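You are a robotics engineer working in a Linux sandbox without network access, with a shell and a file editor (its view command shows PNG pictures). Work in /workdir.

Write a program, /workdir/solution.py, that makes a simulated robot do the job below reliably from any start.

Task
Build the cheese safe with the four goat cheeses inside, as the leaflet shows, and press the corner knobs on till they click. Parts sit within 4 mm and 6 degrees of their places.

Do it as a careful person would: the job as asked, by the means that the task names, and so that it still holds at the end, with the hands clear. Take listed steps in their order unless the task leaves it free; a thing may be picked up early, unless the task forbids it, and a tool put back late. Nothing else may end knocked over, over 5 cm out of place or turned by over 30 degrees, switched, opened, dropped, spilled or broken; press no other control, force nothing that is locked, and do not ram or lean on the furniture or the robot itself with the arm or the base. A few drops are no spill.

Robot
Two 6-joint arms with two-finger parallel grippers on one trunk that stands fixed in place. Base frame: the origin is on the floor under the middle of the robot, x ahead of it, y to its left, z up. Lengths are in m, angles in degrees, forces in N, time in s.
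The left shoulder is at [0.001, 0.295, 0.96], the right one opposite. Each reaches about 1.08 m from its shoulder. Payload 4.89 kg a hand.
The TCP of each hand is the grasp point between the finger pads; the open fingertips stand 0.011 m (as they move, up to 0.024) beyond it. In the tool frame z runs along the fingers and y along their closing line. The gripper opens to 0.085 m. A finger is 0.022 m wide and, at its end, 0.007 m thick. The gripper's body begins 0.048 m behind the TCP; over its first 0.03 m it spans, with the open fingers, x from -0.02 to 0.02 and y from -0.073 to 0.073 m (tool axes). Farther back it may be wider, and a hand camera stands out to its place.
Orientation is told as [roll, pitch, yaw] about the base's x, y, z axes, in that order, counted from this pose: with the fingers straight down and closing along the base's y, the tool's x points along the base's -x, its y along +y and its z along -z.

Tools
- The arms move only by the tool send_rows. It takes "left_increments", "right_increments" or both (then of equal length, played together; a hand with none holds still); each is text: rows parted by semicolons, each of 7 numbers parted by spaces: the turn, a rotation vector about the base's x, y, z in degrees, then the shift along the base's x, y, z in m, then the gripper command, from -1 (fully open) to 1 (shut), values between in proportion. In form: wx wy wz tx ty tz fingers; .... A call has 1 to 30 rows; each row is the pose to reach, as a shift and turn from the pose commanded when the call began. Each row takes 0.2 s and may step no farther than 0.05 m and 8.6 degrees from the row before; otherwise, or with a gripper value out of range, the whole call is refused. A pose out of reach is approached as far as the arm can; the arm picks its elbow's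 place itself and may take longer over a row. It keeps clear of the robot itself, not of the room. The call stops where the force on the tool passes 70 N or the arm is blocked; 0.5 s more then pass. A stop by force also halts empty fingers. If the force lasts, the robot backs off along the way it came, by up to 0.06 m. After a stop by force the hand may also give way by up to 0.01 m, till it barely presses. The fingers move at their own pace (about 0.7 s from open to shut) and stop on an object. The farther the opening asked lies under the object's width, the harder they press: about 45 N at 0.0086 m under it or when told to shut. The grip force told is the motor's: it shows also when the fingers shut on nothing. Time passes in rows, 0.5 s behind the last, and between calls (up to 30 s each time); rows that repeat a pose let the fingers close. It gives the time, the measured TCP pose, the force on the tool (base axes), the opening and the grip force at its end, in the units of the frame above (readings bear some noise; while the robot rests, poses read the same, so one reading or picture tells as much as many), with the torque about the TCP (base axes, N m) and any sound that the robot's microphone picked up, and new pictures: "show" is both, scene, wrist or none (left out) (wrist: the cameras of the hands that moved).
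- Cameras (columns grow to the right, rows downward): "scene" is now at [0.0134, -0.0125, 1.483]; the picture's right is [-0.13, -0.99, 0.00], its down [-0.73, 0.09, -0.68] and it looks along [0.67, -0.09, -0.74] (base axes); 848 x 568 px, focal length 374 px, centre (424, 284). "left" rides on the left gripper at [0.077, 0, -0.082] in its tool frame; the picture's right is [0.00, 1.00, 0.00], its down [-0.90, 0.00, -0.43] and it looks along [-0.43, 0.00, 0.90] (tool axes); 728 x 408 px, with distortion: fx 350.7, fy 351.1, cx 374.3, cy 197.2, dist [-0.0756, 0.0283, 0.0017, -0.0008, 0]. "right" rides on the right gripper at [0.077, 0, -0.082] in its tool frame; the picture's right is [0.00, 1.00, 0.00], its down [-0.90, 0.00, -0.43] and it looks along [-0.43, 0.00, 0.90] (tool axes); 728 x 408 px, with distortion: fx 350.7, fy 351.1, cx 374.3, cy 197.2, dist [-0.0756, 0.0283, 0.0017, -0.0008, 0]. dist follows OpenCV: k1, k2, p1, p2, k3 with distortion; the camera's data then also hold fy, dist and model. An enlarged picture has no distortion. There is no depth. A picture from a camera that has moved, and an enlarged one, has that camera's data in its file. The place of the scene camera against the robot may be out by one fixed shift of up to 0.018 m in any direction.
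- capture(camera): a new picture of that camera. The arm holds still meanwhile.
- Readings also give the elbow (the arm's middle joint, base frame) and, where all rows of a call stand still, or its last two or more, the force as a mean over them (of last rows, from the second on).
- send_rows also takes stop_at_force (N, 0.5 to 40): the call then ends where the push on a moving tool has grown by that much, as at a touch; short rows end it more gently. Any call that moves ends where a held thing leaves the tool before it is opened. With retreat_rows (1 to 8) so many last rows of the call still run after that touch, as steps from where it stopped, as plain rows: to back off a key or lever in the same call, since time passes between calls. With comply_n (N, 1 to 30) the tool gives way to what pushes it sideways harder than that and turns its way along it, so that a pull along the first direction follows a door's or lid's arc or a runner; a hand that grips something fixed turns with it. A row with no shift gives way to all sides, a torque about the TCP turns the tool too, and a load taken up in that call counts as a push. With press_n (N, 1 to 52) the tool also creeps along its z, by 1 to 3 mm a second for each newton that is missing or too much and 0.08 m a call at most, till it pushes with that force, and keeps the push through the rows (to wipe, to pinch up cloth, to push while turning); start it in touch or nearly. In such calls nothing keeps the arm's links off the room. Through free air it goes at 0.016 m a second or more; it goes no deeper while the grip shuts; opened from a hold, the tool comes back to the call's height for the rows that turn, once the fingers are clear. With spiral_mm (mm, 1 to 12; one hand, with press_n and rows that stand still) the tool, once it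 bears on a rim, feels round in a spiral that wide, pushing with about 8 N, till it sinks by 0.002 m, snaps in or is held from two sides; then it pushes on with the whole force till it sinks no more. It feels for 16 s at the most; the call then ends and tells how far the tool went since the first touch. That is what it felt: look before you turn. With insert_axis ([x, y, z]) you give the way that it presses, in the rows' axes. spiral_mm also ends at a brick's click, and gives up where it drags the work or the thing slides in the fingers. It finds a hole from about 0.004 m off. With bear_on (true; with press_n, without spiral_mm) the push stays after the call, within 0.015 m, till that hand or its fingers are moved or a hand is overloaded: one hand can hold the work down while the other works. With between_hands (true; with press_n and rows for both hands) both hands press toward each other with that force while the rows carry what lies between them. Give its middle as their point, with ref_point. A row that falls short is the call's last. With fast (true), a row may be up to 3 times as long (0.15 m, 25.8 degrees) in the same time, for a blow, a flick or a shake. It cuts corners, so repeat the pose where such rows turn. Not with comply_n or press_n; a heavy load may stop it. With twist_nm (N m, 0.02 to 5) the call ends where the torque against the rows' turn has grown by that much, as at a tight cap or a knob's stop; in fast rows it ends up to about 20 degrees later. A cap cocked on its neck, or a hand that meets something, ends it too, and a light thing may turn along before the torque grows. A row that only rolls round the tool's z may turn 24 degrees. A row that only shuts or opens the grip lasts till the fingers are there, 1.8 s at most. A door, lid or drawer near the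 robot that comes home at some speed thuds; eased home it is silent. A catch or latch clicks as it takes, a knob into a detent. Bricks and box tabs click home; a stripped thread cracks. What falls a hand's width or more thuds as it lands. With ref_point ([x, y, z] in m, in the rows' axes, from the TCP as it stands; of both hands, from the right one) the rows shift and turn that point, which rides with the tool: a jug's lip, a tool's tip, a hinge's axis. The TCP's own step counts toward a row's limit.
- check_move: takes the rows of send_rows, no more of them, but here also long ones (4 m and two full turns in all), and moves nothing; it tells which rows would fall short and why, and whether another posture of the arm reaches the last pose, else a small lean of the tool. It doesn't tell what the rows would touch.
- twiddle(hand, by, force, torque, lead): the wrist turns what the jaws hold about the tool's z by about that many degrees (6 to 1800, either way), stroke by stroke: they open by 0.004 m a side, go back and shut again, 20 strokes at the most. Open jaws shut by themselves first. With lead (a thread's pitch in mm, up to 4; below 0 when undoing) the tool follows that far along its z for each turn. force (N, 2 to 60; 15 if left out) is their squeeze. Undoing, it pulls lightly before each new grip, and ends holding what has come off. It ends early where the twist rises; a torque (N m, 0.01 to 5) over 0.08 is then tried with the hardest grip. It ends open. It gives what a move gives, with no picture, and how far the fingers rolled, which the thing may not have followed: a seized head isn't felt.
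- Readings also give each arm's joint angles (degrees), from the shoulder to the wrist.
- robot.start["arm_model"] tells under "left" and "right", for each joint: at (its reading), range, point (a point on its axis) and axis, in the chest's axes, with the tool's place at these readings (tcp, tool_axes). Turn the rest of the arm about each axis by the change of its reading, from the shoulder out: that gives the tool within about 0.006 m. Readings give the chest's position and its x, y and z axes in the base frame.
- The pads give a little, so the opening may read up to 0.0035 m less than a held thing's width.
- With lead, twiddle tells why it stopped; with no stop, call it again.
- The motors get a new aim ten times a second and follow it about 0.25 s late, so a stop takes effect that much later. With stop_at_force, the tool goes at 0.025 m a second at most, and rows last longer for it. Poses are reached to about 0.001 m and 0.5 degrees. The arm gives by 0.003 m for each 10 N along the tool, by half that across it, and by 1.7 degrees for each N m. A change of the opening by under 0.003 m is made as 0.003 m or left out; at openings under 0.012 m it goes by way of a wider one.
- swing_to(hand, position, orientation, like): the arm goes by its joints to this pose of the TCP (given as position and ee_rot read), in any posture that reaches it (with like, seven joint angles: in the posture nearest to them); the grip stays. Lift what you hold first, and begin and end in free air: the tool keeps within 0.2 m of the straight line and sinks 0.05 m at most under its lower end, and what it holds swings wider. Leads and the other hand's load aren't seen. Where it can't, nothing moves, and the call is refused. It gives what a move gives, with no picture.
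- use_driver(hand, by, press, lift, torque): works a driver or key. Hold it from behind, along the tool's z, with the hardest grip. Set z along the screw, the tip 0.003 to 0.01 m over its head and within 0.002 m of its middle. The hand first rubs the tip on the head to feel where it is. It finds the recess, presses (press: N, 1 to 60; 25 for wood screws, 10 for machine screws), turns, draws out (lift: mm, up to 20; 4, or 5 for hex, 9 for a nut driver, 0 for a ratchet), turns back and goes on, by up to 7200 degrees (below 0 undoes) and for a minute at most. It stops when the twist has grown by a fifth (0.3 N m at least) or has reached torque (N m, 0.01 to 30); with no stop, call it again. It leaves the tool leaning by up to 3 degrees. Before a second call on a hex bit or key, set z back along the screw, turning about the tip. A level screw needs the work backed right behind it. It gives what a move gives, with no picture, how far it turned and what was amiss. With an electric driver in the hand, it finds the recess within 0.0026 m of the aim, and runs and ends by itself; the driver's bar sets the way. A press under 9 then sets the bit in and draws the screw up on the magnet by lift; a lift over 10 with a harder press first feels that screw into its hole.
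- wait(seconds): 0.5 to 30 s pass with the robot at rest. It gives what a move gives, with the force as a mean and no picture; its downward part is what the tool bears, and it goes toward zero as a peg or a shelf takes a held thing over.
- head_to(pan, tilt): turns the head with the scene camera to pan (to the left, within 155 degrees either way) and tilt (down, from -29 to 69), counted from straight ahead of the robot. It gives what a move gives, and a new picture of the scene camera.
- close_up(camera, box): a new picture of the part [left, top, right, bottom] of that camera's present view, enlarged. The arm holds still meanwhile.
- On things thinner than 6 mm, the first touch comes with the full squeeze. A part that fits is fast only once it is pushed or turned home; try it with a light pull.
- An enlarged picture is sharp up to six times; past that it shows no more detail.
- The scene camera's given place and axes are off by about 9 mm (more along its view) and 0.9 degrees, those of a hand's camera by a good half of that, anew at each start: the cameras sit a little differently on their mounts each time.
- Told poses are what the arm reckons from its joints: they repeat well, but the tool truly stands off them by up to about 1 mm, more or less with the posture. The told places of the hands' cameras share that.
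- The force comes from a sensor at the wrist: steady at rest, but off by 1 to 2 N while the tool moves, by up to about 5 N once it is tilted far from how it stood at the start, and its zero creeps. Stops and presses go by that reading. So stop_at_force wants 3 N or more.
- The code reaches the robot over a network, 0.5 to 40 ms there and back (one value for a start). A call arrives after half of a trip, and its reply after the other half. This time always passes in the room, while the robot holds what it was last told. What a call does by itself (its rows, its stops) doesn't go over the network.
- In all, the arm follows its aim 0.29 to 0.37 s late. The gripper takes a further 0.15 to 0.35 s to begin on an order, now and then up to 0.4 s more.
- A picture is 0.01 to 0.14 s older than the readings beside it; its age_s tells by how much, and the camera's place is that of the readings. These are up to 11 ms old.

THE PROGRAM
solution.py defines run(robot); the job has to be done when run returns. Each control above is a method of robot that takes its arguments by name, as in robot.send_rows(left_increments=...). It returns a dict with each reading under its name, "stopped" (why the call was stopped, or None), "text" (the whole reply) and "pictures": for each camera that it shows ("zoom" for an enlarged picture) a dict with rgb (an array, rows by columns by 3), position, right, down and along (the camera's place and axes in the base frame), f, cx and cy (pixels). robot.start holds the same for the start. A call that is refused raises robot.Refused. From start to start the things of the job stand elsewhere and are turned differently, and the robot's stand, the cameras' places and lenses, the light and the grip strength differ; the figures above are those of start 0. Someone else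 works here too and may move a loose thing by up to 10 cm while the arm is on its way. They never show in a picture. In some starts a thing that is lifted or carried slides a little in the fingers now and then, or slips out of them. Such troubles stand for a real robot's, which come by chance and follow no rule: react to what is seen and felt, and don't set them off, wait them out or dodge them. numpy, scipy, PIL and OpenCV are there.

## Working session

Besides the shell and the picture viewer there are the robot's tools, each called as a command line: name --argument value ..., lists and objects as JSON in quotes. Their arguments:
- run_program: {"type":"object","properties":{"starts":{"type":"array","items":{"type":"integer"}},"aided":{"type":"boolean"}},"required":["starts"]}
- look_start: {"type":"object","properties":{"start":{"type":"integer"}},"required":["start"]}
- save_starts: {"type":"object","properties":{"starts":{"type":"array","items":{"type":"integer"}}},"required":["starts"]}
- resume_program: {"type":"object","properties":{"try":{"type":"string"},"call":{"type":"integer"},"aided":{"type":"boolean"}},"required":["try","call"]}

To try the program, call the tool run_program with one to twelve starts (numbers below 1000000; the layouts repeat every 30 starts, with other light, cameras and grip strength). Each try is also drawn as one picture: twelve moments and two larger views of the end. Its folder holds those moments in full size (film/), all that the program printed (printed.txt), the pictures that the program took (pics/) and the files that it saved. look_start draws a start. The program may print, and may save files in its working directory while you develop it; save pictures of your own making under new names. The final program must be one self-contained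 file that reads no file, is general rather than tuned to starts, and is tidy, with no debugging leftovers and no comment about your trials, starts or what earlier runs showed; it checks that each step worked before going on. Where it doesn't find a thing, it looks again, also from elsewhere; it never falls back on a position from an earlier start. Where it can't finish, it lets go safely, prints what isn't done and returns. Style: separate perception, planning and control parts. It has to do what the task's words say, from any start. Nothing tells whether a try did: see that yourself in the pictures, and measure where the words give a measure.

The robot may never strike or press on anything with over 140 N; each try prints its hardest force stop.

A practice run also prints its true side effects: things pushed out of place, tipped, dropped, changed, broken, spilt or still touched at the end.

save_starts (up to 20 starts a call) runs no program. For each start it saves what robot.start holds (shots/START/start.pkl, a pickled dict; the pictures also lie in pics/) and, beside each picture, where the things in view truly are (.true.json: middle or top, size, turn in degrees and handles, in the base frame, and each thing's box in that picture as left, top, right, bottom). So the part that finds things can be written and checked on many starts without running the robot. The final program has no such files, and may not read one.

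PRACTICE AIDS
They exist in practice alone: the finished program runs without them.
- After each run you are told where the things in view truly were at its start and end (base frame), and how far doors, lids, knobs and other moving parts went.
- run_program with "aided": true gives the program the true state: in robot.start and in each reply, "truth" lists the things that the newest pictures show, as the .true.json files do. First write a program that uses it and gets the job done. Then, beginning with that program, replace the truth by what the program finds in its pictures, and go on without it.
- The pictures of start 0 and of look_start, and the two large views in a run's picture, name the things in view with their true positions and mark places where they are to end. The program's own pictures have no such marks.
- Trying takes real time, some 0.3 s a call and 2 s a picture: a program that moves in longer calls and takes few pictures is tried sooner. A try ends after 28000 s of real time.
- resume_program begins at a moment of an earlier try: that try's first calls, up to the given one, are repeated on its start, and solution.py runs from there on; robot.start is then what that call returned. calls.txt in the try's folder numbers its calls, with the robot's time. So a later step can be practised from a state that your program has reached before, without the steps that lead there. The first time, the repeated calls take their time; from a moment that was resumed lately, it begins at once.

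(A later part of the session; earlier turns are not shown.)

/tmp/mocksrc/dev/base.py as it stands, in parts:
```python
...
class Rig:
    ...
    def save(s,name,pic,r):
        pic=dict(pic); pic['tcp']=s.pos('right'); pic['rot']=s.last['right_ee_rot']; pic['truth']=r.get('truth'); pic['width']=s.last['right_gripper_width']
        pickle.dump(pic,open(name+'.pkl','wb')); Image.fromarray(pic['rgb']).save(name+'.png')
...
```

run_program --starts '[442,443,444,445,446,447,448,449,450,451,452,453]'

```text
start 442: the program ran to its end; ended at 445 s after 208 calls; force stops 0; side effects: none; picture: runs/039_start442/film.png
truly, at the start (base frame, m): cheese safe floor middle [0.829, -0.267, 0.757], turned -45.0 degrees; drying rack middle [0.691, 0.019, 0.776], turned -45.0 degrees; goat cheese middle [0.861, -0.448, 0.753], turned -45.0 degrees; goat cheese middle [0.917, -0.504, 0.753], turned -45.0 degrees; goat cheese middle [0.974, -0.561, 0.753], turned -45.0 degrees; goat cheese middle [1.03, -0.617, 0.753], turned -45.0 degrees; grooved post middle [0.906, -0.395, 0.82], turned -45.0 degrees; grooved post middle [0.945, -0.433, 0.82], turned -45.0 degrees; grooved post middle [0.949, -0.352, 0.82], turned -45.0 degrees; grooved post middle [0.988, -0.391, 0.82], turned -45.0 degrees; gauze panel middle [0.489, -0.016, 0.801], turned 45.0 degrees; gauze panel middle [0.529, -0.055, 0.801], turned 45.0 degrees; gauze panel middle [0.569, -0.095, 0.801], turned 45.0 degrees; front panel middle [0.612, -0.138, 0.801], turned 45.0 degrees; safe roof middle [1.105, -0.472, 0.762], turned -45.0 degrees; corner knob middle [0.614, -0.206, 0.753], turned -45.0 degrees
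truly, at the end (base frame, m): cheese safe floor middle [0.829, -0.267, 0.757], turned -45.0 degrees; drying rack middle [0.829, -0.267, 0.806], turned -45.0 degrees; goat cheese middle [0.829, -0.221, 0.794], turned -29.0 degrees; goat cheese middle [0.829, -0.314, 0.794], turned -29.0 degrees; goat cheese middle [0.875, -0.268, 0.794], turned -45.0 degrees; goat cheese middle [0.782, -0.267, 0.794], turned -43.0 degrees; grooved post middle [0.935, -0.267, 0.832], turned 135.0 degrees; grooved post middle [0.829, -0.161, 0.831], turned -135.0 degrees; grooved post middle [0.723, -0.267, 0.831], turned -45.0 degrees; grooved post middle [0.829, -0.373, 0.831], turned 45.0 degrees; gauze panel middle [0.882, -0.214, 0.831], turned 135.0 degrees; gauze panel middle [0.882, -0.32, 0.831], turned 45.0 degrees; gauze panel middle [0.776, -0.214, 0.831], turned 45.0 degrees; front panel middle [0.772, -0.324, 0.831], turned -45.0 degrees; safe roof middle [0.829, -0.267, 0.91], turned -45.0 degrees; corner knob middle [0.829, -0.373, 0.912], turned -44.0 degrees
The cheese safe is built.

start 443: the program ran to its end; ended at 454 s after 215 calls; force stops 0; side effects: none; picture: runs/039_start443/film.png
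truly, at the start (base frame, m): cheese safe floor middle [0.811, -0.278, 0.757], turned -45.0 degrees; drying rack middle [0.672, 0.008, 0.776], turned -45.0 degrees; goat cheese middle [0.843, -0.459, 0.753], turned -45.0 degrees; goat cheese middle [0.9, -0.515, 0.753], turned -45.0 degrees; goat cheese middle [0.957, -0.572, 0.753], turned -45.0 degrees; goat cheese middle [1.013, -0.628, 0.753], turned -45.0 degrees; grooved post middle [0.889, -0.406, 0.82], turned -45.0 degrees; grooved post middle [0.928, -0.444, 0.82], turned -45.0 degrees; grooved post middle [0.931, -0.363, 0.82], turned -45.0 degrees; grooved post middle [0.97, -0.402, 0.82], turned -45.0 degrees; gauze panel middle [0.471, -0.028, 0.801], turned 45.0 degrees; gauze panel middle [0.51, -0.067, 0.801], turned 45.0 degrees; gauze panel middle [0.55, -0.107, 0.801], turned 45.0 degrees; front panel middle [0.593, -0.15, 0.801], turned 45.0 degrees; safe roof middle [1.087, -0.483, 0.762], turned -45.0 degrees; corner knob middle [0.596, -0.217, 0.753], turned -45.0 degrees
truly, at the end (base frame, m): cheese safe floor middle [0.811, -0.278, 0.757], turned -45.0 degrees; drying rack middle [0.813, -0.277, 0.806], turned -45.0 degrees; goat cheese middle [0.764, -0.278, 0.794], turned -52.0 degrees; goat cheese middle [0.811, -0.325, 0.794], turned -27.0 degrees; goat cheese middle [0.811, -0.232, 0.794], turned -41.0 degrees; goat cheese middle [0.857, -0.278, 0.794], turned -43.0 degrees; grooved post middle [0.917, -0.278, 0.831], turned 135.0 degrees; grooved post middle [0.705, -0.279, 0.831], turned -45.0 degrees; grooved post middle [0.811, -0.384, 0.832], turned 45.0 degrees; grooved post middle [0.811, -0.172, 0.831], turned -135.0 degrees; gauze panel middle [0.758, -0.225, 0.831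], turned 45.0 degrees; gauze panel middle [0.863, -0.225, 0.831], turned 135.0 degrees; gauze panel middle [0.864, -0.331, 0.831], turned 45.0 degrees; front panel middle [0.754, -0.335, 0.831], turned -45.0 degrees; safe roof middle [0.811, -0.279, 0.91], turned -45.0 degrees; corner knob middle [0.811, -0.384, 0.912], turned -45.0 degrees
Trying again: the cheese has slipped out of the fingers.
The cheese safe is built.

start 444: the program ran to its end; ended at 430 s after 202 calls; force stops 0; side effects: none; picture: runs/039_start444/film.png
truly, at the start (base frame, m): cheese safe floor middle [0.812, -0.271, 0.757], turned -46.0 degrees; drying rack middle [0.679, 0.018, 0.776], turned -46.0 degrees; goat cheese middle [0.841, -0.452, 0.753], turned -46.0 degrees; goat cheese middle [0.897, -0.509, 0.753], turned -46.0 degrees; goat cheese middle [0.953, -0.567, 0.753], turned -46.0 degrees; goat cheese middle [1.008, -0.624, 0.753], turned -46.0 degrees; grooved post middle [0.888, -0.399, 0.82], turned -46.0 degrees; grooved post middle [0.926, -0.439, 0.82], turned -46.0 degrees; grooved post middle [0.931, -0.358, 0.82], turned -46.0 degrees; grooved post middle [0.969, -0.397, 0.82], turned -46.0 degrees; gauze panel middle [0.477, -0.014, 0.801], turned 44.0 degrees; gauze panel middle [0.516, -0.054, 0.801], turned 44.0 degrees; gauze panel middle [0.555, -0.094, 0.801], turned 44.0 degrees; front panel middle [0.597, -0.138, 0.801], turned 44.0 degrees; safe roof middle [1.085, -0.48, 0.762], turned -46.0 degrees; corner knob middle [0.599, -0.206, 0.753], turned -46.0 degrees
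truly, at the end (base frame, m): cheese safe floor middle [0.812, -0.271, 0.757], turned -46.0 degrees; drying rack middle [0.812, -0.271, 0.806], turned -46.0 degrees; goat cheese middle [0.813, -0.224, 0.794], turned -30.0 degrees; goat cheese middle [0.811, -0.318, 0.794], turned -30.0 degrees; goat cheese middle [0.859, -0.272, 0.794], turned -46.0 degrees; goat cheese middle [0.765, -0.27, 0.794], turned -46.0 degrees; grooved post middle [0.918, -0.272, 0.831], turned 134.0 degrees; grooved post middle [0.814, -0.165, 0.831], turned -136.0 degrees; grooved post middle [0.81, -0.377, 0.831], turned 44.0 degrees; grooved post middle [0.706, -0.269, 0.831], turned -46.0 degrees; gauze panel middle [0.866, -0.219, 0.831], turned 134.0 degrees; gauze panel middle [0.76, -0.217, 0.831], turned 44.0 degrees; gauze panel middle [0.865, -0.324, 0.831], turned 44.0 degrees; front panel middle [0.755, -0.327, 0.831], turned -46.0 degrees; safe roof middle [0.813, -0.271, 0.91], turned -46.0 degrees; corner knob middle [0.706, -0.27, 0.912], turned -46.0 degrees
The cheese safe is built.

start 445: the program ran to its end; ended at 430 s after 199 calls; force stops 0; side effects: none; picture: runs/039_start445/film.png
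truly, at the start (base frame, m): cheese safe floor middle [0.829, -0.267, 0.757], turned -45.0 degrees; drying rack middle [0.691, 0.019, 0.776], turned -45.0 degrees; goat cheese middle [0.861, -0.448, 0.753], turned -45.0 degrees; goat cheese middle [0.917, -0.504, 0.753], turned -45.0 degrees; goat cheese middle [0.974, -0.561, 0.753], turned -45.0 degrees; goat cheese middle [1.03, -0.617, 0.753], turned -45.0 degrees; grooved post middle [0.906, -0.395, 0.82], turned -45.0 degrees; grooved post middle [0.945, -0.433, 0.82], turned -45.0 degrees; grooved post middle [0.949, -0.352, 0.82], turned -45.0 degrees; grooved post middle [0.988, -0.391, 0.82], turned -45.0 degrees; gauze panel middle [0.489, -0.016, 0.801], turned 45.0 degrees; gauze panel middle [0.529, -0.055, 0.801], turned 45.0 degrees; gauze panel middle [0.569, -0.095, 0.801], turned 45.0 degrees; front panel middle [0.612, -0.138, 0.801], turned 45.0 degrees; safe roof middle [1.105, -0.472, 0.762], turned -45.0 degrees; corner knob middle [0.614, -0.206, 0.753], turned -45.0 degrees
truly, at the end (base frame, m): cheese safe floor middle [0.829, -0.267, 0.757], turned -45.0 degrees; drying rack middle [0.829, -0.267, 0.806], turned -45.0 degrees; goat cheese middle [0.828, -0.22, 0.794], turned -45.0 degrees; goat cheese middle [0.828, -0.315, 0.794], turned -29.0 degrees; goat cheese middle [0.876, -0.267, 0.794], turned -45.0 degrees; goat cheese middle [0.781, -0.267, 0.794], turned -44.0 degrees; grooved post middle [0.935, -0.267, 0.831], turned 135.0 degrees; grooved post middle [0.829, -0.161, 0.831], turned -135.0 degrees; grooved post middle [0.829, -0.373, 0.831], turned 45.0 degrees; grooved post middle [0.723, -0.267, 0.831], turned -45.0 degrees; gauze panel middle [0.882, -0.32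, 0.831], turned 45.0 degrees; gauze panel middle [0.776, -0.214, 0.831], turned 45.0 degrees; gauze panel middle [0.882, -0.214, 0.831], turned 135.0 degrees; front panel middle [0.772, -0.324, 0.831], turned -45.0 degrees; safe roof middle [0.829, -0.267, 0.91], turned -45.0 degrees; corner knob middle [0.723, -0.267, 0.912], turned -45.0 degrees
The cheese safe is built.

start 446: the program ran to its end; ended at 436 s after 200 calls; force stops 0; side effects: none; picture: runs/039_start446/film.png
truly, at the start (base frame, m): cheese safe floor middle [0.799, -0.253, 0.757], turned -46.0 degrees; drying rack middle [0.665, 0.035, 0.776], turned -46.0 degrees; goat cheese middle [0.827, -0.434, 0.753], turned -46.0 degrees; goat cheese middle [0.883, -0.492, 0.753], turned -46.0 degrees; goat cheese middle [0.939, -0.549, 0.753], turned -46.0 degrees; goat cheese middle [0.994, -0.607, 0.753], turned -46.0 degrees; grooved post middle [0.874, -0.382, 0.82], turned -46.0 degrees; grooved post middle [0.912, -0.422, 0.82], turned -46.0 degrees; grooved post middle [0.917, -0.34, 0.82], turned -46.0 degrees; grooved post middle [0.956, -0.38, 0.82], turned -46.0 degrees; gauze panel middle [0.463, 0.004, 0.801], turned 44.0 degrees; gauze panel middle [0.502, -0.036, 0.801], turned 44.0 degrees; gauze panel middle [0.541, -0.077, 0.801], turned 44.0 degrees; front panel middle [0.584, -0.121, 0.801], turned 44.0 degrees; safe roof middle [1.071, -0.463, 0.762], turned -46.0 degrees; corner knob middle [0.585, -0.188, 0.753], turned -46.0 degrees
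truly, at the end (base frame, m): cheese safe floor middle [0.799, -0.253, 0.757], turned -46.0 degrees; drying rack middle [0.798, -0.253, 0.806], turned -46.0 degrees; goat cheese middle [0.751, -0.253, 0.794], turned -44.0 degrees; goat cheese middle [0.799, -0.207, 0.794], turned -46.0 degrees; goat cheese middle [0.798, -0.3, 0.794], turned -30.0 degrees; goat cheese middle [0.845, -0.254, 0.794], turned -46.0 degrees; grooved post middle [0.904, -0.255, 0.831], turned 134.0 degrees; grooved post middle [0.693, -0.252, 0.831], turned -46.0 degrees; grooved post middle [0.797, -0.36, 0.831], turned 44.0 degrees; grooved post middle [0.8, -0.148, 0.831], turned -136.0 degrees; gauze panel middle [0.853, -0.202, 0.831], turned -46.0 degrees; gauze panel middle [0.85, -0.307, 0.831], turned 44.0 degrees; gauze panel middle [0.746, -0.2, 0.831], turned 44.0 degrees; front panel middle [0.741, -0.309, 0.831], turned -46.0 degrees; safe roof middle [0.799, -0.254, 0.91], turned -46.0 degrees; corner knob middle [0.693, -0.252, 0.912], turned -46.0 degrees
The cheese safe is built.

start 447: the program ran to its end; ended at 455 s after 219 calls; force stops 0; side effects: none; picture: runs/039_start447/film.png
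truly, at the start (base frame, m): cheese safe floor middle [0.806, -0.26, 0.757], turned -44.0 degrees; drying rack middle [0.662, 0.023, 0.776], turned -44.0 degrees; goat cheese middle [0.842, -0.44, 0.753], turned -44.0 degrees; goat cheese middle [0.9, -0.495, 0.753], turned -44.0 degrees; goat cheese middle [0.957, -0.55, 0.753], turned -44.0 degrees; goat cheese middle [1.015, -0.606, 0.753], turned -44.0 degrees; grooved post middle [0.887, -0.386, 0.82], turned -44.0 degrees; grooved post middle [0.926, -0.424, 0.82], turned -44.0 degrees; grooved post middle [0.928, -0.342, 0.82], turned -44.0 degrees; grooved post middle [0.968, -0.38, 0.82], turned -44.0 degrees; gauze panel middle [0.461, -0.016, 0.801], turned 46.0 degrees; gauze panel middle [0.502, -0.055, 0.801], turned 46.0 degrees; gauze panel middle [0.542, -0.093, 0.801], turned 46.0 degrees; front panel middle [0.586, -0.135, 0.801], turned 46.0 degrees; safe roof middle [1.086, -0.459, 0.762], turned -44.0 degrees; corner knob middle [0.591, -0.203, 0.753], turned -44.0 degrees
truly, at the end (base frame, m): cheese safe floor middle [0.806, -0.26, 0.757], turned -44.0 degrees; drying rack middle [0.806, -0.26, 0.806], turned -44.0 degrees; goat cheese middle [0.805, -0.214, 0.794], turned -27.0 degrees; goat cheese middle [0.807, -0.308, 0.794], turned -28.0 degrees; goat cheese middle [0.852, -0.259, 0.794], turned -43.0 degrees; goat cheese middle [0.759, -0.261, 0.794], turned -28.0 degrees; grooved post middle [0.912, -0.258, 0.831], turned 136.0 degrees; grooved post middle [0.808, -0.366, 0.831], turned 46.0 degrees; grooved post middle [0.804, -0.154, 0.831], turned -134.0 degrees; grooved post middle [0.7, -0.262, 0.831], turned -44.0 degrees; gauze panel middle [0.858, -0.206, 0.831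], turned -44.0 degrees; gauze panel middle [0.752, -0.208, 0.831], turned 46.0 degrees; gauze panel middle [0.861, -0.312, 0.831], turned 46.0 degrees; front panel middle [0.751, -0.318, 0.831], turned -44.0 degrees; safe roof middle [0.807, -0.26, 0.91], turned -44.0 degrees; corner knob middle [0.808, -0.366, 0.912], turned -44.0 degrees
Trying again: the rack has slipped out of the fingers.
The cheese safe is built.

start 448: the program ran to its end; ended at 476 s after 232 calls; force stops 0; side effects: none; picture: runs/039_start448/film.png
truly, at the start (base frame, m): cheese safe floor middle [0.815, -0.26, 0.757], turned -44.0 degrees; drying rack middle [0.674, 0.025, 0.776], turned -44.0 degrees; goat cheese middle [0.848, -0.44, 0.753], turned -44.0 degrees; goat cheese middle [0.906, -0.496, 0.753], turned -44.0 degrees; goat cheese middle [0.963, -0.553, 0.753], turned -44.0 degrees; goat cheese middle [1.02, -0.609, 0.753], turned -44.0 degrees; grooved post middle [0.894, -0.387, 0.82], turned -44.0 degrees; grooved post middle [0.933, -0.426, 0.82], turned -44.0 degrees; grooved post middle [0.936, -0.344, 0.82], turned -44.0 degrees; grooved post middle [0.975, -0.383, 0.82], turned -44.0 degrees; gauze panel middle [0.473, -0.012, 0.801], turned 46.0 degrees; gauze panel middle [0.513, -0.051, 0.801], turned 46.0 degrees; gauze panel middle [0.553, -0.09, 0.801], turned 46.0 degrees; front panel middle [0.597, -0.133, 0.801], turned 46.0 degrees; safe roof middle [1.093, -0.463, 0.762], turned -44.0 degrees; corner knob middle [0.6, -0.201, 0.753], turned -44.0 degrees
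truly, at the end (base frame, m): cheese safe floor middle [0.815, -0.26, 0.757], turned -44.0 degrees; drying rack middle [0.815, -0.26, 0.806], turned -44.0 degrees; goat cheese middle [0.815, -0.307, 0.794], turned -46.0 degrees; goat cheese middle [0.815, -0.214, 0.794], turned -44.0 degrees; goat cheese middle [0.861, -0.26, 0.794], turned -44.0 degrees; goat cheese middle [0.768, -0.261, 0.794], turned -42.0 degrees; grooved post middle [0.921, -0.259, 0.831], turned 136.0 degrees; grooved post middle [0.709, -0.261, 0.831], turned -44.0 degrees; grooved post middle [0.816, -0.367, 0.831], turned 46.0 degrees; grooved post middle [0.814, -0.154, 0.831], turned -134.0 degrees; gauze panel middle [0.868, -0.207, 0.831], turned -45.0 degrees; gauze panel middle [0.869, -0.313, 0.831], turned 46.0 degrees; gauze panel middle [0.761, -0.207, 0.831], turned 46.0 degrees; front panel middle [0.759, -0.318, 0.831], turned -45.0 degrees; safe roof middle [0.815, -0.261, 0.91], turned -45.0 degrees; corner knob middle [0.709, -0.261, 0.912], turned -44.0 degrees
Trying again: the rack has slipped out of the fingers.
The cheese safe is built.

start 449: the program ran to its end; ended at 421 s after 194 calls; force stops 0; side effects: none; picture: runs/039_start449/film.png
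truly, at the start (base frame, m): cheese safe floor middle [0.829, -0.287, 0.757], turned -46.0 degrees; drying rack middle [0.697, 0.002, 0.776], turned -46.0 degrees; goat cheese middle [0.857, -0.467, 0.753], turned -46.0 degrees; goat cheese middle [0.913, -0.525, 0.753], turned -46.0 degrees; goat cheese middle [0.968, -0.583, 0.753], turned -46.0 degrees; goat cheese middle [1.024, -0.641, 0.753], turned -46.0 degrees; grooved post middle [0.904, -0.415, 0.82], turned -46.0 degrees; grooved post middle [0.942, -0.455, 0.82], turned -46.0 degrees; grooved post middle [0.947, -0.374, 0.82], turned -46.0 degrees; grooved post middle [0.986, -0.413, 0.82], turned -46.0 degrees; gauze panel middle [0.495, -0.028, 0.801], turned 44.0 degrees; gauze panel middle [0.533, -0.069, 0.801], turned 44.0 degrees; gauze panel middle [0.572, -0.109, 0.801], turned 44.0 degrees; front panel middle [0.614, -0.153, 0.801], turned 44.0 degrees; safe roof middle [1.101, -0.497, 0.762], turned -46.0 degrees; corner knob middle [0.616, -0.221, 0.753], turned -46.0 degrees
truly, at the end (base frame, m): cheese safe floor middle [0.829, -0.287, 0.757], turned -46.0 degrees; drying rack middle [0.829, -0.286, 0.806], turned -46.0 degrees; goat cheese middle [0.829, -0.24, 0.794], turned -30.0 degrees; goat cheese middle [0.828, -0.333, 0.794], turned -30.0 degrees; goat cheese middle [0.875, -0.288, 0.794], turned -46.0 degrees; goat cheese middle [0.782, -0.286, 0.794], turned -45.0 degrees; grooved post middle [0.935, -0.289, 0.831], turned 134.0 degrees; grooved post middle [0.831, -0.181, 0.831], turned -136.0 degrees; grooved post middle [0.827, -0.393, 0.831], turned 44.0 degrees; grooved post middle [0.723, -0.285, 0.831], turned -46.0 degrees; gauze panel middle [0.883, -0.235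, 0.831], turned -46.0 degrees; gauze panel middle [0.777, -0.233, 0.831], turned 44.0 degrees; gauze panel middle [0.881, -0.341, 0.831], turned 44.0 degrees; front panel middle [0.771, -0.342, 0.831], turned -46.0 degrees; safe roof middle [0.829, -0.287, 0.91], turned -46.0 degrees; corner knob middle [0.827, -0.393, 0.912], turned -46.0 degrees
The cheese safe is built.

start 450: the program ran to its end; ended at 448 s after 217 calls; force stops 0; side effects: none; picture: runs/039_start450/film.png
truly, at the start (base frame, m): cheese safe floor middle [0.829, -0.267, 0.757], turned -45.0 degrees; drying rack middle [0.691, 0.019, 0.776], turned -45.0 degrees; goat cheese middle [0.86, -0.448, 0.753], turned -45.0 degrees; goat cheese middle [0.917, -0.504, 0.753], turned -45.0 degrees; goat cheese middle [0.974, -0.561, 0.753], turned -45.0 degrees; goat cheese middle [1.03, -0.618, 0.753], turned -45.0 degrees; grooved post middle [0.906, -0.395, 0.82], turned -45.0 degrees; grooved post middle [0.945, -0.434, 0.82], turned -45.0 degrees; grooved post middle [0.949, -0.352, 0.82], turned -45.0 degrees; grooved post middle [0.988, -0.391, 0.82], turned -45.0 degrees; gauze panel middle [0.489, -0.016, 0.801], turned 45.0 degrees; gauze panel middle [0.529, -0.055, 0.801], turned 45.0 degrees; gauze panel middle [0.568, -0.095, 0.801], turned 45.0 degrees; front panel middle [0.612, -0.138, 0.801], turned 45.0 degrees; safe roof middle [1.104, -0.473, 0.762], turned -45.0 degrees; corner knob middle [0.614, -0.206, 0.753], turned -45.0 degrees
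truly, at the end (base frame, m): cheese safe floor middle [0.829, -0.267, 0.757], turned -45.0 degrees; drying rack middle [0.829, -0.267, 0.806], turned -45.0 degrees; goat cheese middle [0.829, -0.221, 0.794], turned -30.0 degrees; goat cheese middle [0.828, -0.314, 0.794], turned -29.0 degrees; goat cheese middle [0.875, -0.268, 0.794], turned -45.0 degrees; goat cheese middle [0.782, -0.268, 0.794], turned -45.0 degrees; grooved post middle [0.935, -0.267, 0.831], turned 135.0 degrees; grooved post middle [0.829, -0.161, 0.831], turned -135.0 degrees; grooved post middle [0.723, -0.267, 0.831], turned -45.0 degrees; grooved post middle [0.829, -0.374, 0.831], turned 45.0 degrees; gauze panel middle [0.776, -0.214, 0.831], turned 45.0 degrees; gauze panel middle [0.882, -0.32, 0.831], turned 45.0 degrees; gauze panel middle [0.881, -0.215, 0.831], turned 135.0 degrees; front panel middle [0.772, -0.324, 0.831], turned -45.0 degrees; safe roof middle [0.829, -0.268, 0.91], turned -45.0 degrees; corner knob middle [0.723, -0.267, 0.912], turned -45.0 degrees
Trying again: the rack didn't stay in its place.
The cheese safe is built.

start 451: the program ran to its end; ended at 424 s after 194 calls; force stops 0; side effects: none; picture: runs/039_start451/film.png
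truly, at the start (base frame, m): cheese safe floor middle [0.805, -0.263, 0.757], turned -44.0 degrees; drying rack middle [0.662, 0.021, 0.776], turned -44.0 degrees; goat cheese middle [0.841, -0.442, 0.753], turned -44.0 degrees; goat cheese middle [0.898, -0.498, 0.753], turned -44.0 degrees; goat cheese middle [0.956, -0.553, 0.753], turned -44.0 degrees; goat cheese middle [1.014, -0.609, 0.753], turned -44.0 degrees; grooved post middle [0.886, -0.388, 0.82], turned -44.0 degrees; grooved post middle [0.925, -0.427, 0.82], turned -44.0 degrees; grooved post middle [0.927, -0.345, 0.82], turned -44.0 degrees; grooved post middle [0.967, -0.383, 0.82], turned -44.0 degrees; gauze panel middle [0.461, -0.018, 0.801], turned 46.0 degrees; gauze panel middle [0.502, -0.056, 0.801], turned 46.0 degrees; gauze panel middle [0.542, -0.095, 0.801], turned 46.0 degrees; front panel middle [0.586, -0.138, 0.801], turned 46.0 degrees; safe roof middle [1.085, -0.462, 0.762], turned -44.0 degrees; corner knob middle [0.59, -0.205, 0.753], turned -44.0 degrees
truly, at the end (base frame, m): cheese safe floor middle [0.805, -0.263, 0.757], turned -44.0 degrees; drying rack middle [0.806, -0.262, 0.806], turned -44.0 degrees; goat cheese middle [0.804, -0.216, 0.794], turned -28.0 degrees; goat cheese middle [0.806, -0.309, 0.794], turned -29.0 degrees; goat cheese middle [0.852, -0.262, 0.794], turned -44.0 degrees; goat cheese middle [0.759, -0.263, 0.794], turned -25.0 degrees; grooved post middle [0.911, -0.26, 0.831], turned 136.0 degrees; grooved post middle [0.807, -0.369, 0.831], turned 46.0 degrees; grooved post middle [0.803, -0.157, 0.831], turned -134.0 degrees; grooved post middle [0.699, -0.265, 0.831], turned -44.0 degrees; gauze panel middle [0.859, -0.314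, 0.831], turned 46.0 degrees; gauze panel middle [0.751, -0.211, 0.831], turned 46.0 degrees; gauze panel middle [0.857, -0.209, 0.831], turned 136.0 degrees; front panel middle [0.749, -0.32, 0.831], turned -44.0 degrees; safe roof middle [0.806, -0.263, 0.91], turned -44.0 degrees; corner knob middle [0.807, -0.369, 0.912], turned -44.0 degrees
The cheese safe is built.

start 452: the program ran to its end; ended at 452 s after 210 calls; force stops 0; side effects: none; picture: runs/039_start452/film.png
truly, at the start (base frame, m): cheese safe floor middle [0.819, -0.287, 0.757], turned -45.0 degrees; drying rack middle [0.683, 0.0, 0.776], turned -45.0 degrees; goat cheese middle [0.85, -0.468, 0.753], turned -45.0 degrees; goat cheese middle [0.906, -0.525, 0.753], turned -45.0 degrees; goat cheese middle [0.962, -0.582, 0.753], turned -45.0 degrees; goat cheese middle [1.019, -0.639, 0.753], turned -45.0 degrees; grooved post middle [0.896, -0.415, 0.82], turned -45.0 degrees; grooved post middle [0.935, -0.454, 0.82], turned -45.0 degrees; grooved post middle [0.939, -0.373, 0.82], turned -45.0 degrees; grooved post middle [0.978, -0.412, 0.82], turned -45.0 degrees; gauze panel middle [0.482, -0.033, 0.801], turned 45.0 degrees; gauze panel middle [0.521, -0.073, 0.801], turned 45.0 degrees; gauze panel middle [0.56, -0.113, 0.801], turned 45.0 degrees; front panel middle [0.603, -0.157, 0.801], turned 45.0 degrees; safe roof middle [1.094, -0.494, 0.762], turned -45.0 degrees; corner knob middle [0.606, -0.224, 0.753], turned -45.0 degrees
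truly, at the end (base frame, m): cheese safe floor middle [0.819, -0.287, 0.757], turned -45.0 degrees; drying rack middle [0.819, -0.288, 0.806], turned -45.0 degrees; goat cheese middle [0.819, -0.335, 0.794], turned -47.0 degrees; goat cheese middle [0.819, -0.241, 0.794], turned -45.0 degrees; goat cheese middle [0.865, -0.288, 0.794], turned -45.0 degrees; goat cheese middle [0.773, -0.287, 0.794], turned -44.0 degrees; grooved post middle [0.925, -0.288, 0.831], turned 135.0 degrees; grooved post middle [0.713, -0.287, 0.831], turned -45.0 degrees; grooved post middle [0.819, -0.393, 0.831], turned 44.0 degrees; grooved post middle [0.82, -0.181, 0.831], turned -135.0 degrees; gauze panel middle [0.873, -0.235, 0.831], turned -45.0 degrees; gauze panel middle [0.766, -0.234, 0.831], turned 45.0 degrees; gauze panel middle [0.872, -0.34, 0.831], turned 45.0 degrees; front panel middle [0.762, -0.344, 0.831], turned -45.0 degrees; safe roof middle [0.819, -0.288, 0.91], turned -46.0 degrees; corner knob middle [0.82, -0.182, 0.912], turned -46.0 degrees
The cheese safe is built.

start 453: the program ran to its end; ended at 451 s after 198 calls; force stops 0; side effects: none; picture: runs/039_start453/film.png
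truly, at the start (base frame, m): cheese safe floor middle [0.808, -0.26, 0.757], turned -44.0 degrees; drying rack middle [0.667, 0.025, 0.776], turned -44.0 degrees; goat cheese middle [0.842, -0.44, 0.753], turned -44.0 degrees; goat cheese middle [0.899, -0.496, 0.753], turned -44.0 degrees; goat cheese middle [0.956, -0.552, 0.753], turned -44.0 degrees; goat cheese middle [1.014, -0.608, 0.753], turned -44.0 degrees; grooved post middle [0.887, -0.386, 0.82], turned -44.0 degrees; grooved post middle [0.927, -0.425, 0.82], turned -44.0 degrees; grooved post middle [0.929, -0.343, 0.82], turned -44.0 degrees; grooved post middle [0.969, -0.382, 0.82], turned -44.0 degrees; gauze panel middle [0.466, -0.012, 0.801], turned 46.0 degrees; gauze panel middle [0.506, -0.051, 0.801], turned 46.0 degrees; gauze panel middle [0.546, -0.091, 0.801], turned 46.0 degrees; front panel middle [0.589, -0.133, 0.801], turned 46.0 degrees; safe roof middle [1.086, -0.462, 0.762], turned -44.0 degrees; corner knob middle [0.593, -0.201, 0.753], turned -44.0 degrees
truly, at the end (base frame, m): cheese safe floor middle [0.808, -0.26, 0.757], turned -44.0 degrees; drying rack middle [0.808, -0.26, 0.806], turned -44.0 degrees; goat cheese middle [0.807, -0.213, 0.794], turned -44.0 degrees; goat cheese middle [0.809, -0.307, 0.794], turned -33.0 degrees; goat cheese middle [0.854, -0.26, 0.794], turned -44.0 degrees; goat cheese middle [0.762, -0.261, 0.794], turned -28.0 degrees; grooved post middle [0.914, -0.259, 0.831], turned 136.0 degrees; grooved post middle [0.702, -0.261, 0.831], turned -44.0 degrees; grooved post middle [0.809, -0.366, 0.831], turned 45.0 degrees; grooved post middle [0.807, -0.154, 0.831], turned -135.0 degrees; gauze panel middle [0.754, -0.207, 0.831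], turned 45.0 degrees; gauze panel middle [0.86, -0.206, 0.831], turned 136.0 degrees; gauze panel middle [0.862, -0.312, 0.831], turned 46.0 degrees; front panel middle [0.752, -0.317, 0.831], turned -44.0 degrees; safe roof middle [0.808, -0.26, 0.91], turned -45.0 degrees; corner knob middle [0.807, -0.154, 0.912], turned -44.0 degrees
The cheese safe is built.
```

```bash
cd /workdir; python - <<'E'
import glob
from PIL import Image, ImageDraw
ims=[]
for s in range(442,454):
    f=sorted(glob.glob(f'runs/039_start{s}/pics/*right.png'))[-1]
    im=Image.open(f).convert('RGB').resize((600,336)); ImageDraw.Draw(im).text((6,6),f'{s} {f[-13:-4]}',fill=(255,255,0)); ims.append(im)
M=Image.new('RGB',(1800,4*336))
for i,im in enumerate(ims): M.paste(im,(600*(i%3),336*(i//3)))
M.save('view/end039.png')
E
for s in $(seq 442 453); do echo "$s: $(tr '\n' '|' < runs/039_start$s/printed.txt | cut -c1-200)"; done; cmp solution.py dev/final_039.py && cmp solution.py runs/039_start453/solution.py && echo same; ls runs/039_start450 runs/039_start450/film
```

```text
442: The cheese safe is built.|
443: Trying again: the cheese has slipped out of the fingers.|The cheese safe is built.|
444: The cheese safe is built.|
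445: The cheese safe is built.|
446: The cheese safe is built.|
447: Trying again: the rack has slipped out of the fingers.|The cheese safe is built.|
448: Trying again: the rack has slipped out of the fingers.|The cheese safe is built.|
449: The cheese safe is built.|
450: Trying again: the rack didn't stay in its place.|The cheese safe is built.|
451: The cheese safe is built.|
452: The cheese safe is built.|
453: The cheese safe is built.|
same
runs/039_start450:
calls.txt
film
film.png
pics
printed.txt
solution.py

runs/039_start450/film:
00_0s.png
01_16s.png
02_50s.png
03_73s.png
04_105s.png
05_140s.png
06_184s.png
07_221s.png
08_265s.png
09_320s.png
10_382s.png
11_448s.png
```

View /workdir/view/end039.png

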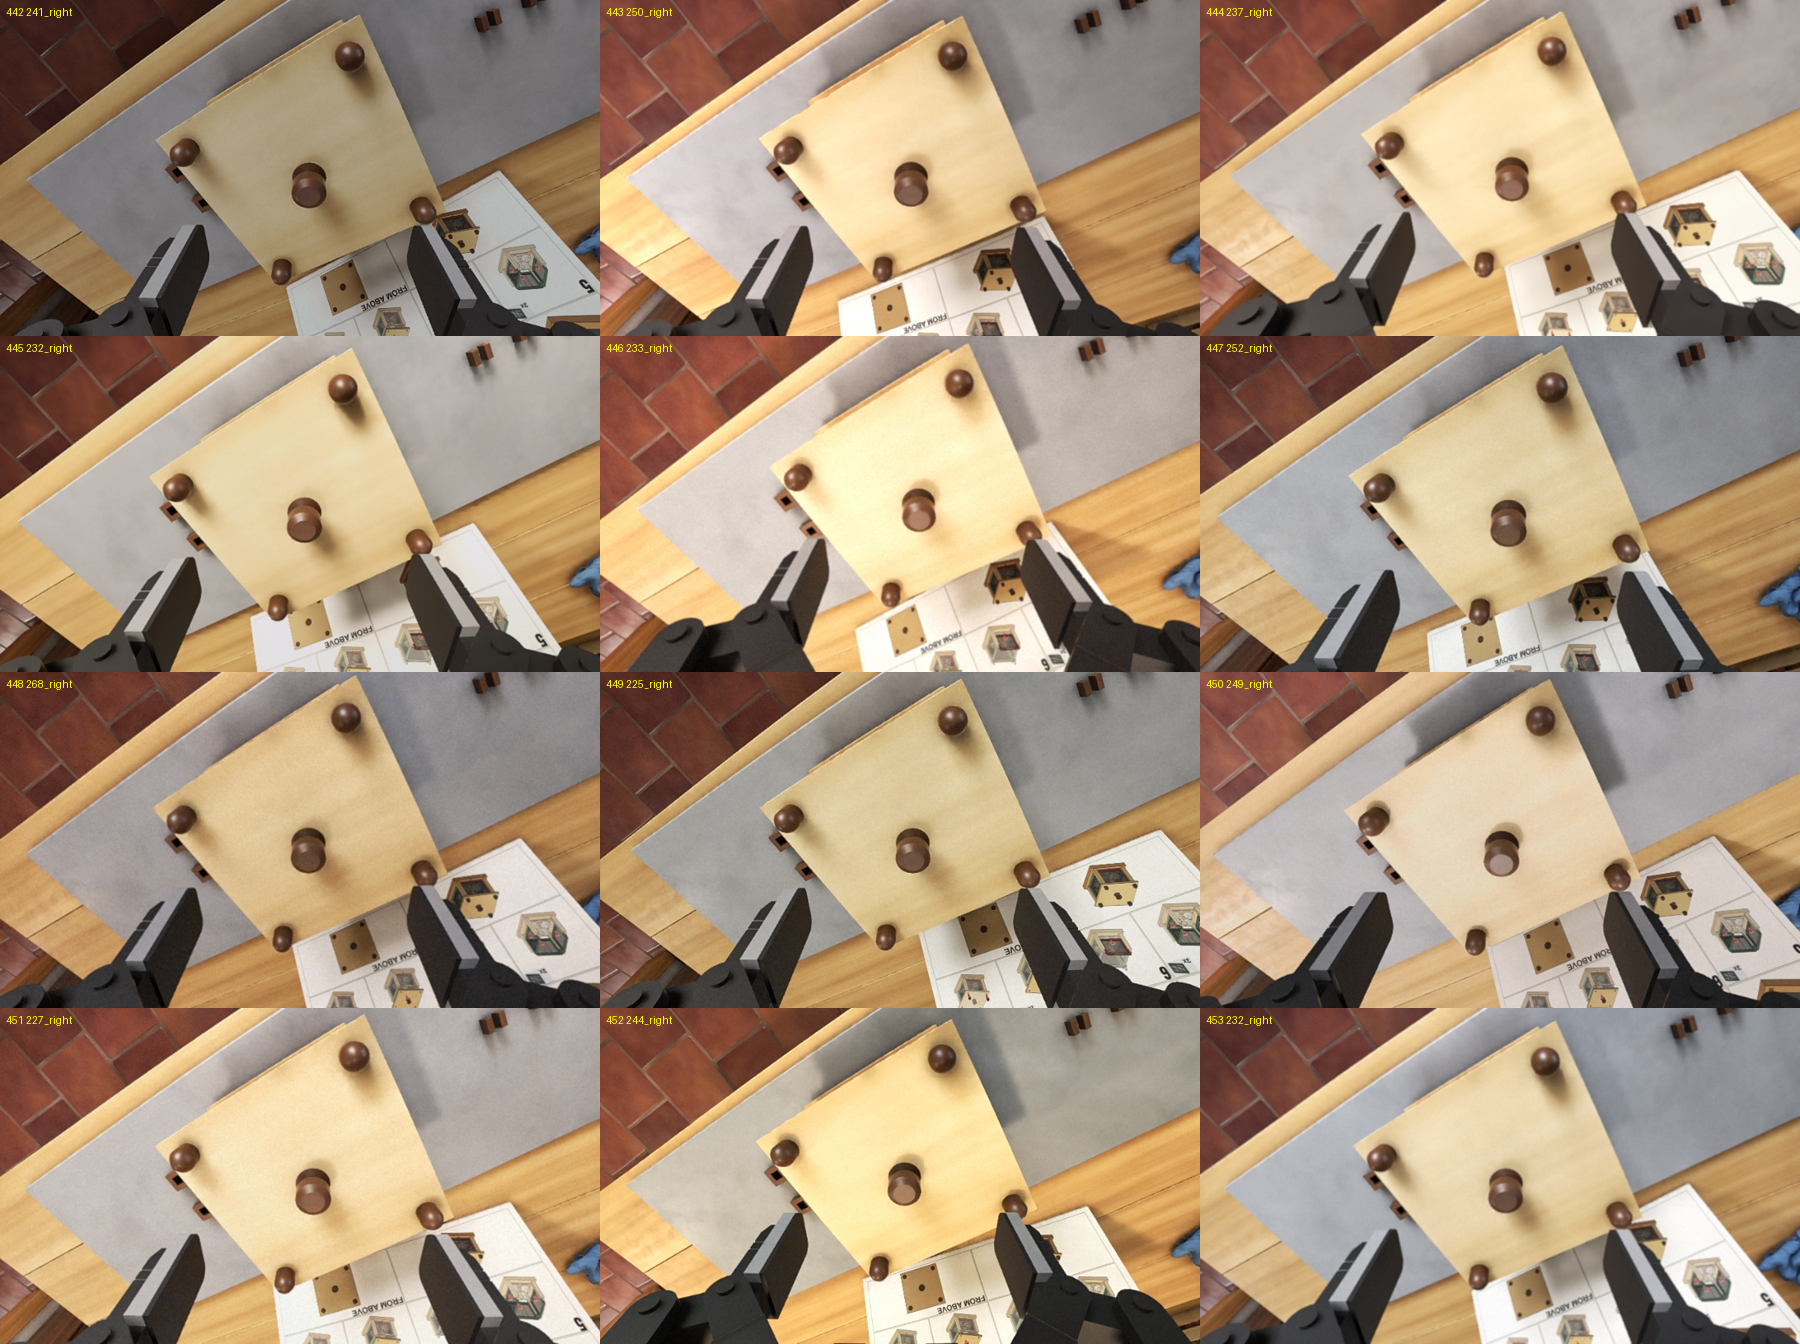

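View /workdir/runs/039_start450/film.png

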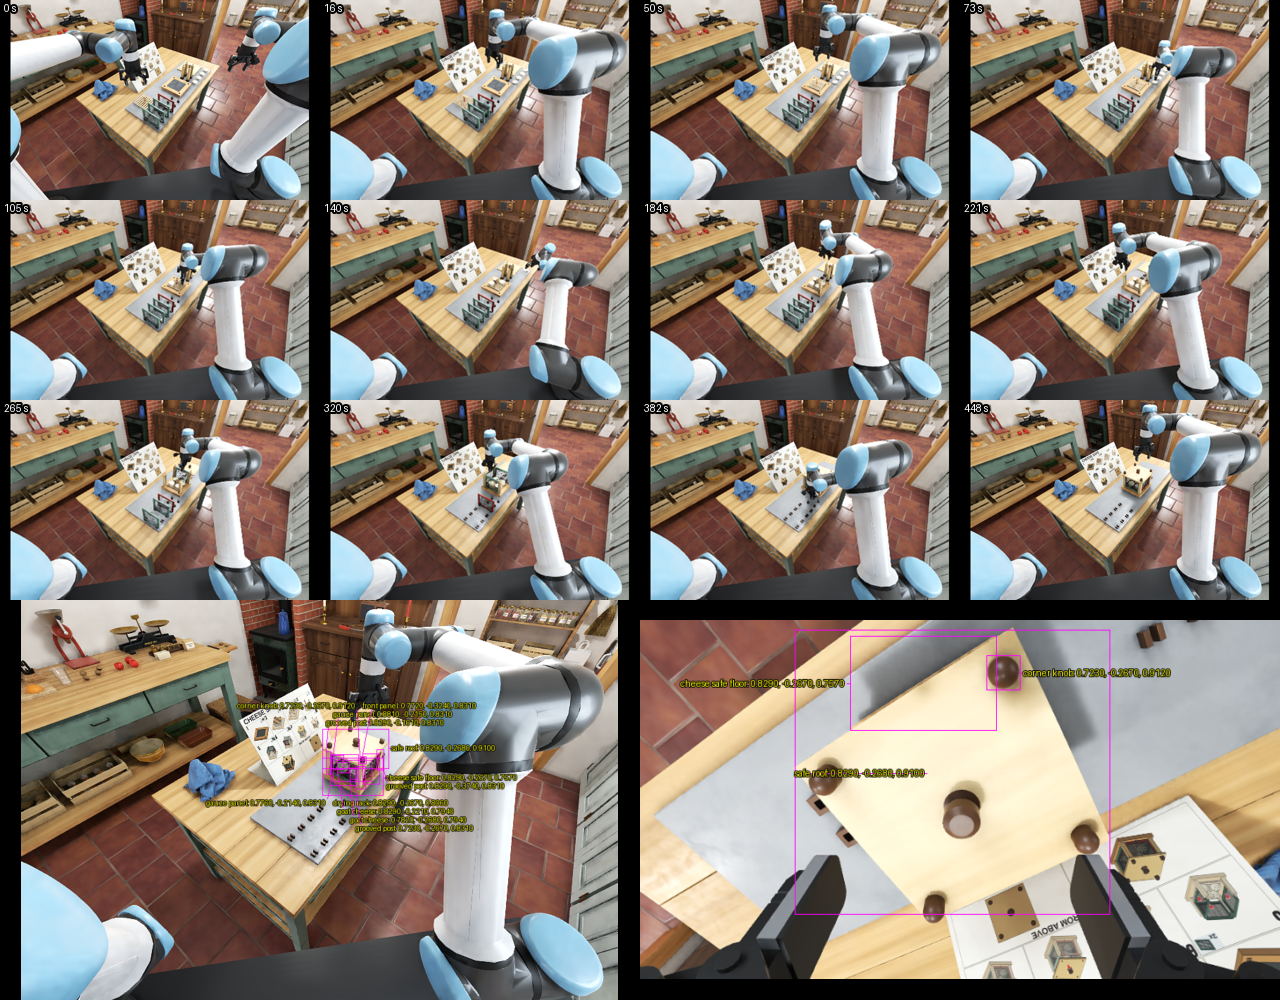

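```bash
cd /workdir; sed -n 16,48p runs/039_start450/calls.txt | tr '\n' ';'; echo; python - <<'E'
import glob
from PIL import Image, ImageDraw
fs=sorted(glob.glob('runs/039_start450/pics/*right.png'))[8:17]
M=Image.new('RGB',(1800,3*336))
for i,f in enumerate(fs):
    im=Image.open(f).convert('RGB').resize((600,336)); ImageDraw.Draw(im).text((6,6),f[-13:-4],fill=(255,255,0)); M.paste(im,(600*(i%3),336*(i//3)))
M.save('view/rack450.png')
E
grep -n "^import\|^from" solution.py; grep -n -i "open(\|pickle\|truth\|debug\|todo\|trial\|start [0-9]\|note(" solution.py; grep -n "print(" solution.py; grep -n "didn't stay" -B12 solution.py | head -60; tail -25 solution.py
```

```text
16 20.9 s capture;17 35.2 s send_rows;18 35.2 s capture;19 38.0 s send_rows;20 39.5 s send_rows;21 43.8 s send_rows;22 43.8 s capture;23 46.2 s send_rows;24 48.0 s send_rows;25 48.0 s capture;26 50.2 s send_rows;27 50.2 s capture;28 52.7 s send_rows;29 52.7 s capture;30 55.7 s send_rows;31 57.1 s send_rows;32 58.9 s send_rows;33 58.9 s capture;34 61.3 s send_rows;35 61.3 s capture;36 63.0 s send_rows;37 65.1 s send_rows;38 65.1 s capture;39 73.1 s send_rows;40 73.1 s capture;41 75.9 s send_rows;42 77.2 s send_rows;43 78.0 s send_rows;44 83.7 s send_rows;45 83.7 s capture;46 85.4 s send_rows;47 87.2 s send_rows;48 87.2 s capture;
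9:import collections
10:import contextlib
11:import copy
12:import functools
13:import itertools
14:import re
15:from dataclasses import dataclass, field, replace
17:import cv2
18:import numpy as np
19:from scipy import ndimage
20:from scipy.optimize import linear_sum_assignment
21:from scipy.spatial import ConvexHull
22:from scipy.spatial.transform import Rotation
2535:                print(f"Trying again: {mishap}.")
2550:            print(f"Going on although {mishap}.")
2914:        print(f"Stopped because {mishap}.")
2919:            print("The cheese safe is built.")
2921:        print(f"Not in place: {builder.unfinished()}.")
2794-            if self.lower(job, seated, kind.travel, probes if kind.travel else probes[:1]) and finish(job, seated):
2795-                break
2796-            arm.move(*steps(arm.aim, raised(seated, entry_height(kind)), 0.01), job.hover(world.floor))
2797-        else:
2798-            raise Mishap(f"the {kind.name} doesn't go in")
2799-        world.lose(job.part)
2800-        world.built.append((kind, job.slot))
2801-        self.release(job)
2802-        views = [arm.look()]
2803-        fit = world.measure_safe(views)
2804-        world.take_stock(kind, fit.pose if fit.convincing else world.floor, views)
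2805-        if (kind, job.slot) not in world.built:
2806:            raise Mishap(f"the {kind.name} didn't stay in its place")
    def secure_knobs(self):
        """Presses those knobs again that may not be home: all of them if one was heard to come loose."""
        for slot in range(len(KNOB.slots)) if self.arm.sounds["pop"] else self.world.proud:
            on_top = self.planner.knob_press(slot)
            if on_top is None:
                raise Mishap("a knob can't be pressed")
            self.travel(raised(on_top, 2 * HOVER), 0.0)
            self.arm.sounds["snap"] = 0
            self.press_knob(on_top)
            self.arm.move(raised(on_top, 4 * HOVER))


def run(robot):
    builder = Builder(robot)
    try:
        builder.build()
    except Mishap as mishap:
        print(f"Stopped because {mishap}.")
        if builder.world:
            builder.give_up()
    else:
        if not builder.unfinished():
            print("The cheese safe is built.")
    if builder.unfinished():
        print(f"Not in place: {builder.unfinished()}.")
```

View /workdir/view/rack450.png

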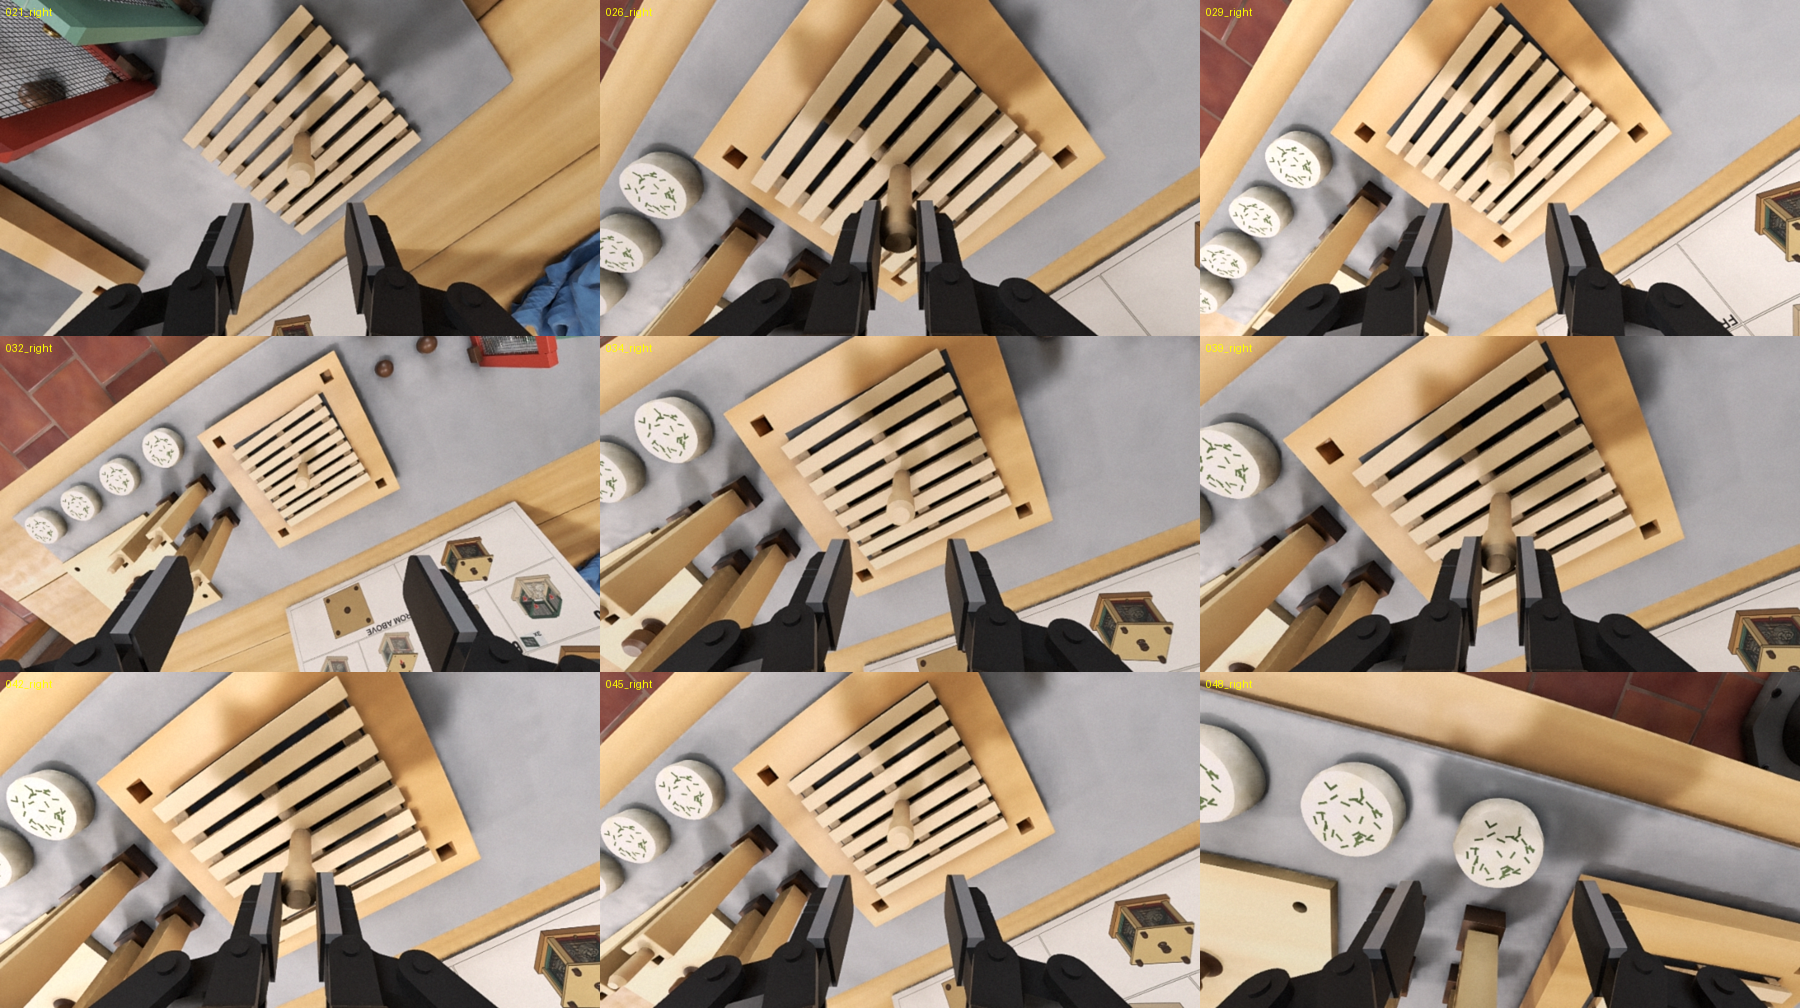

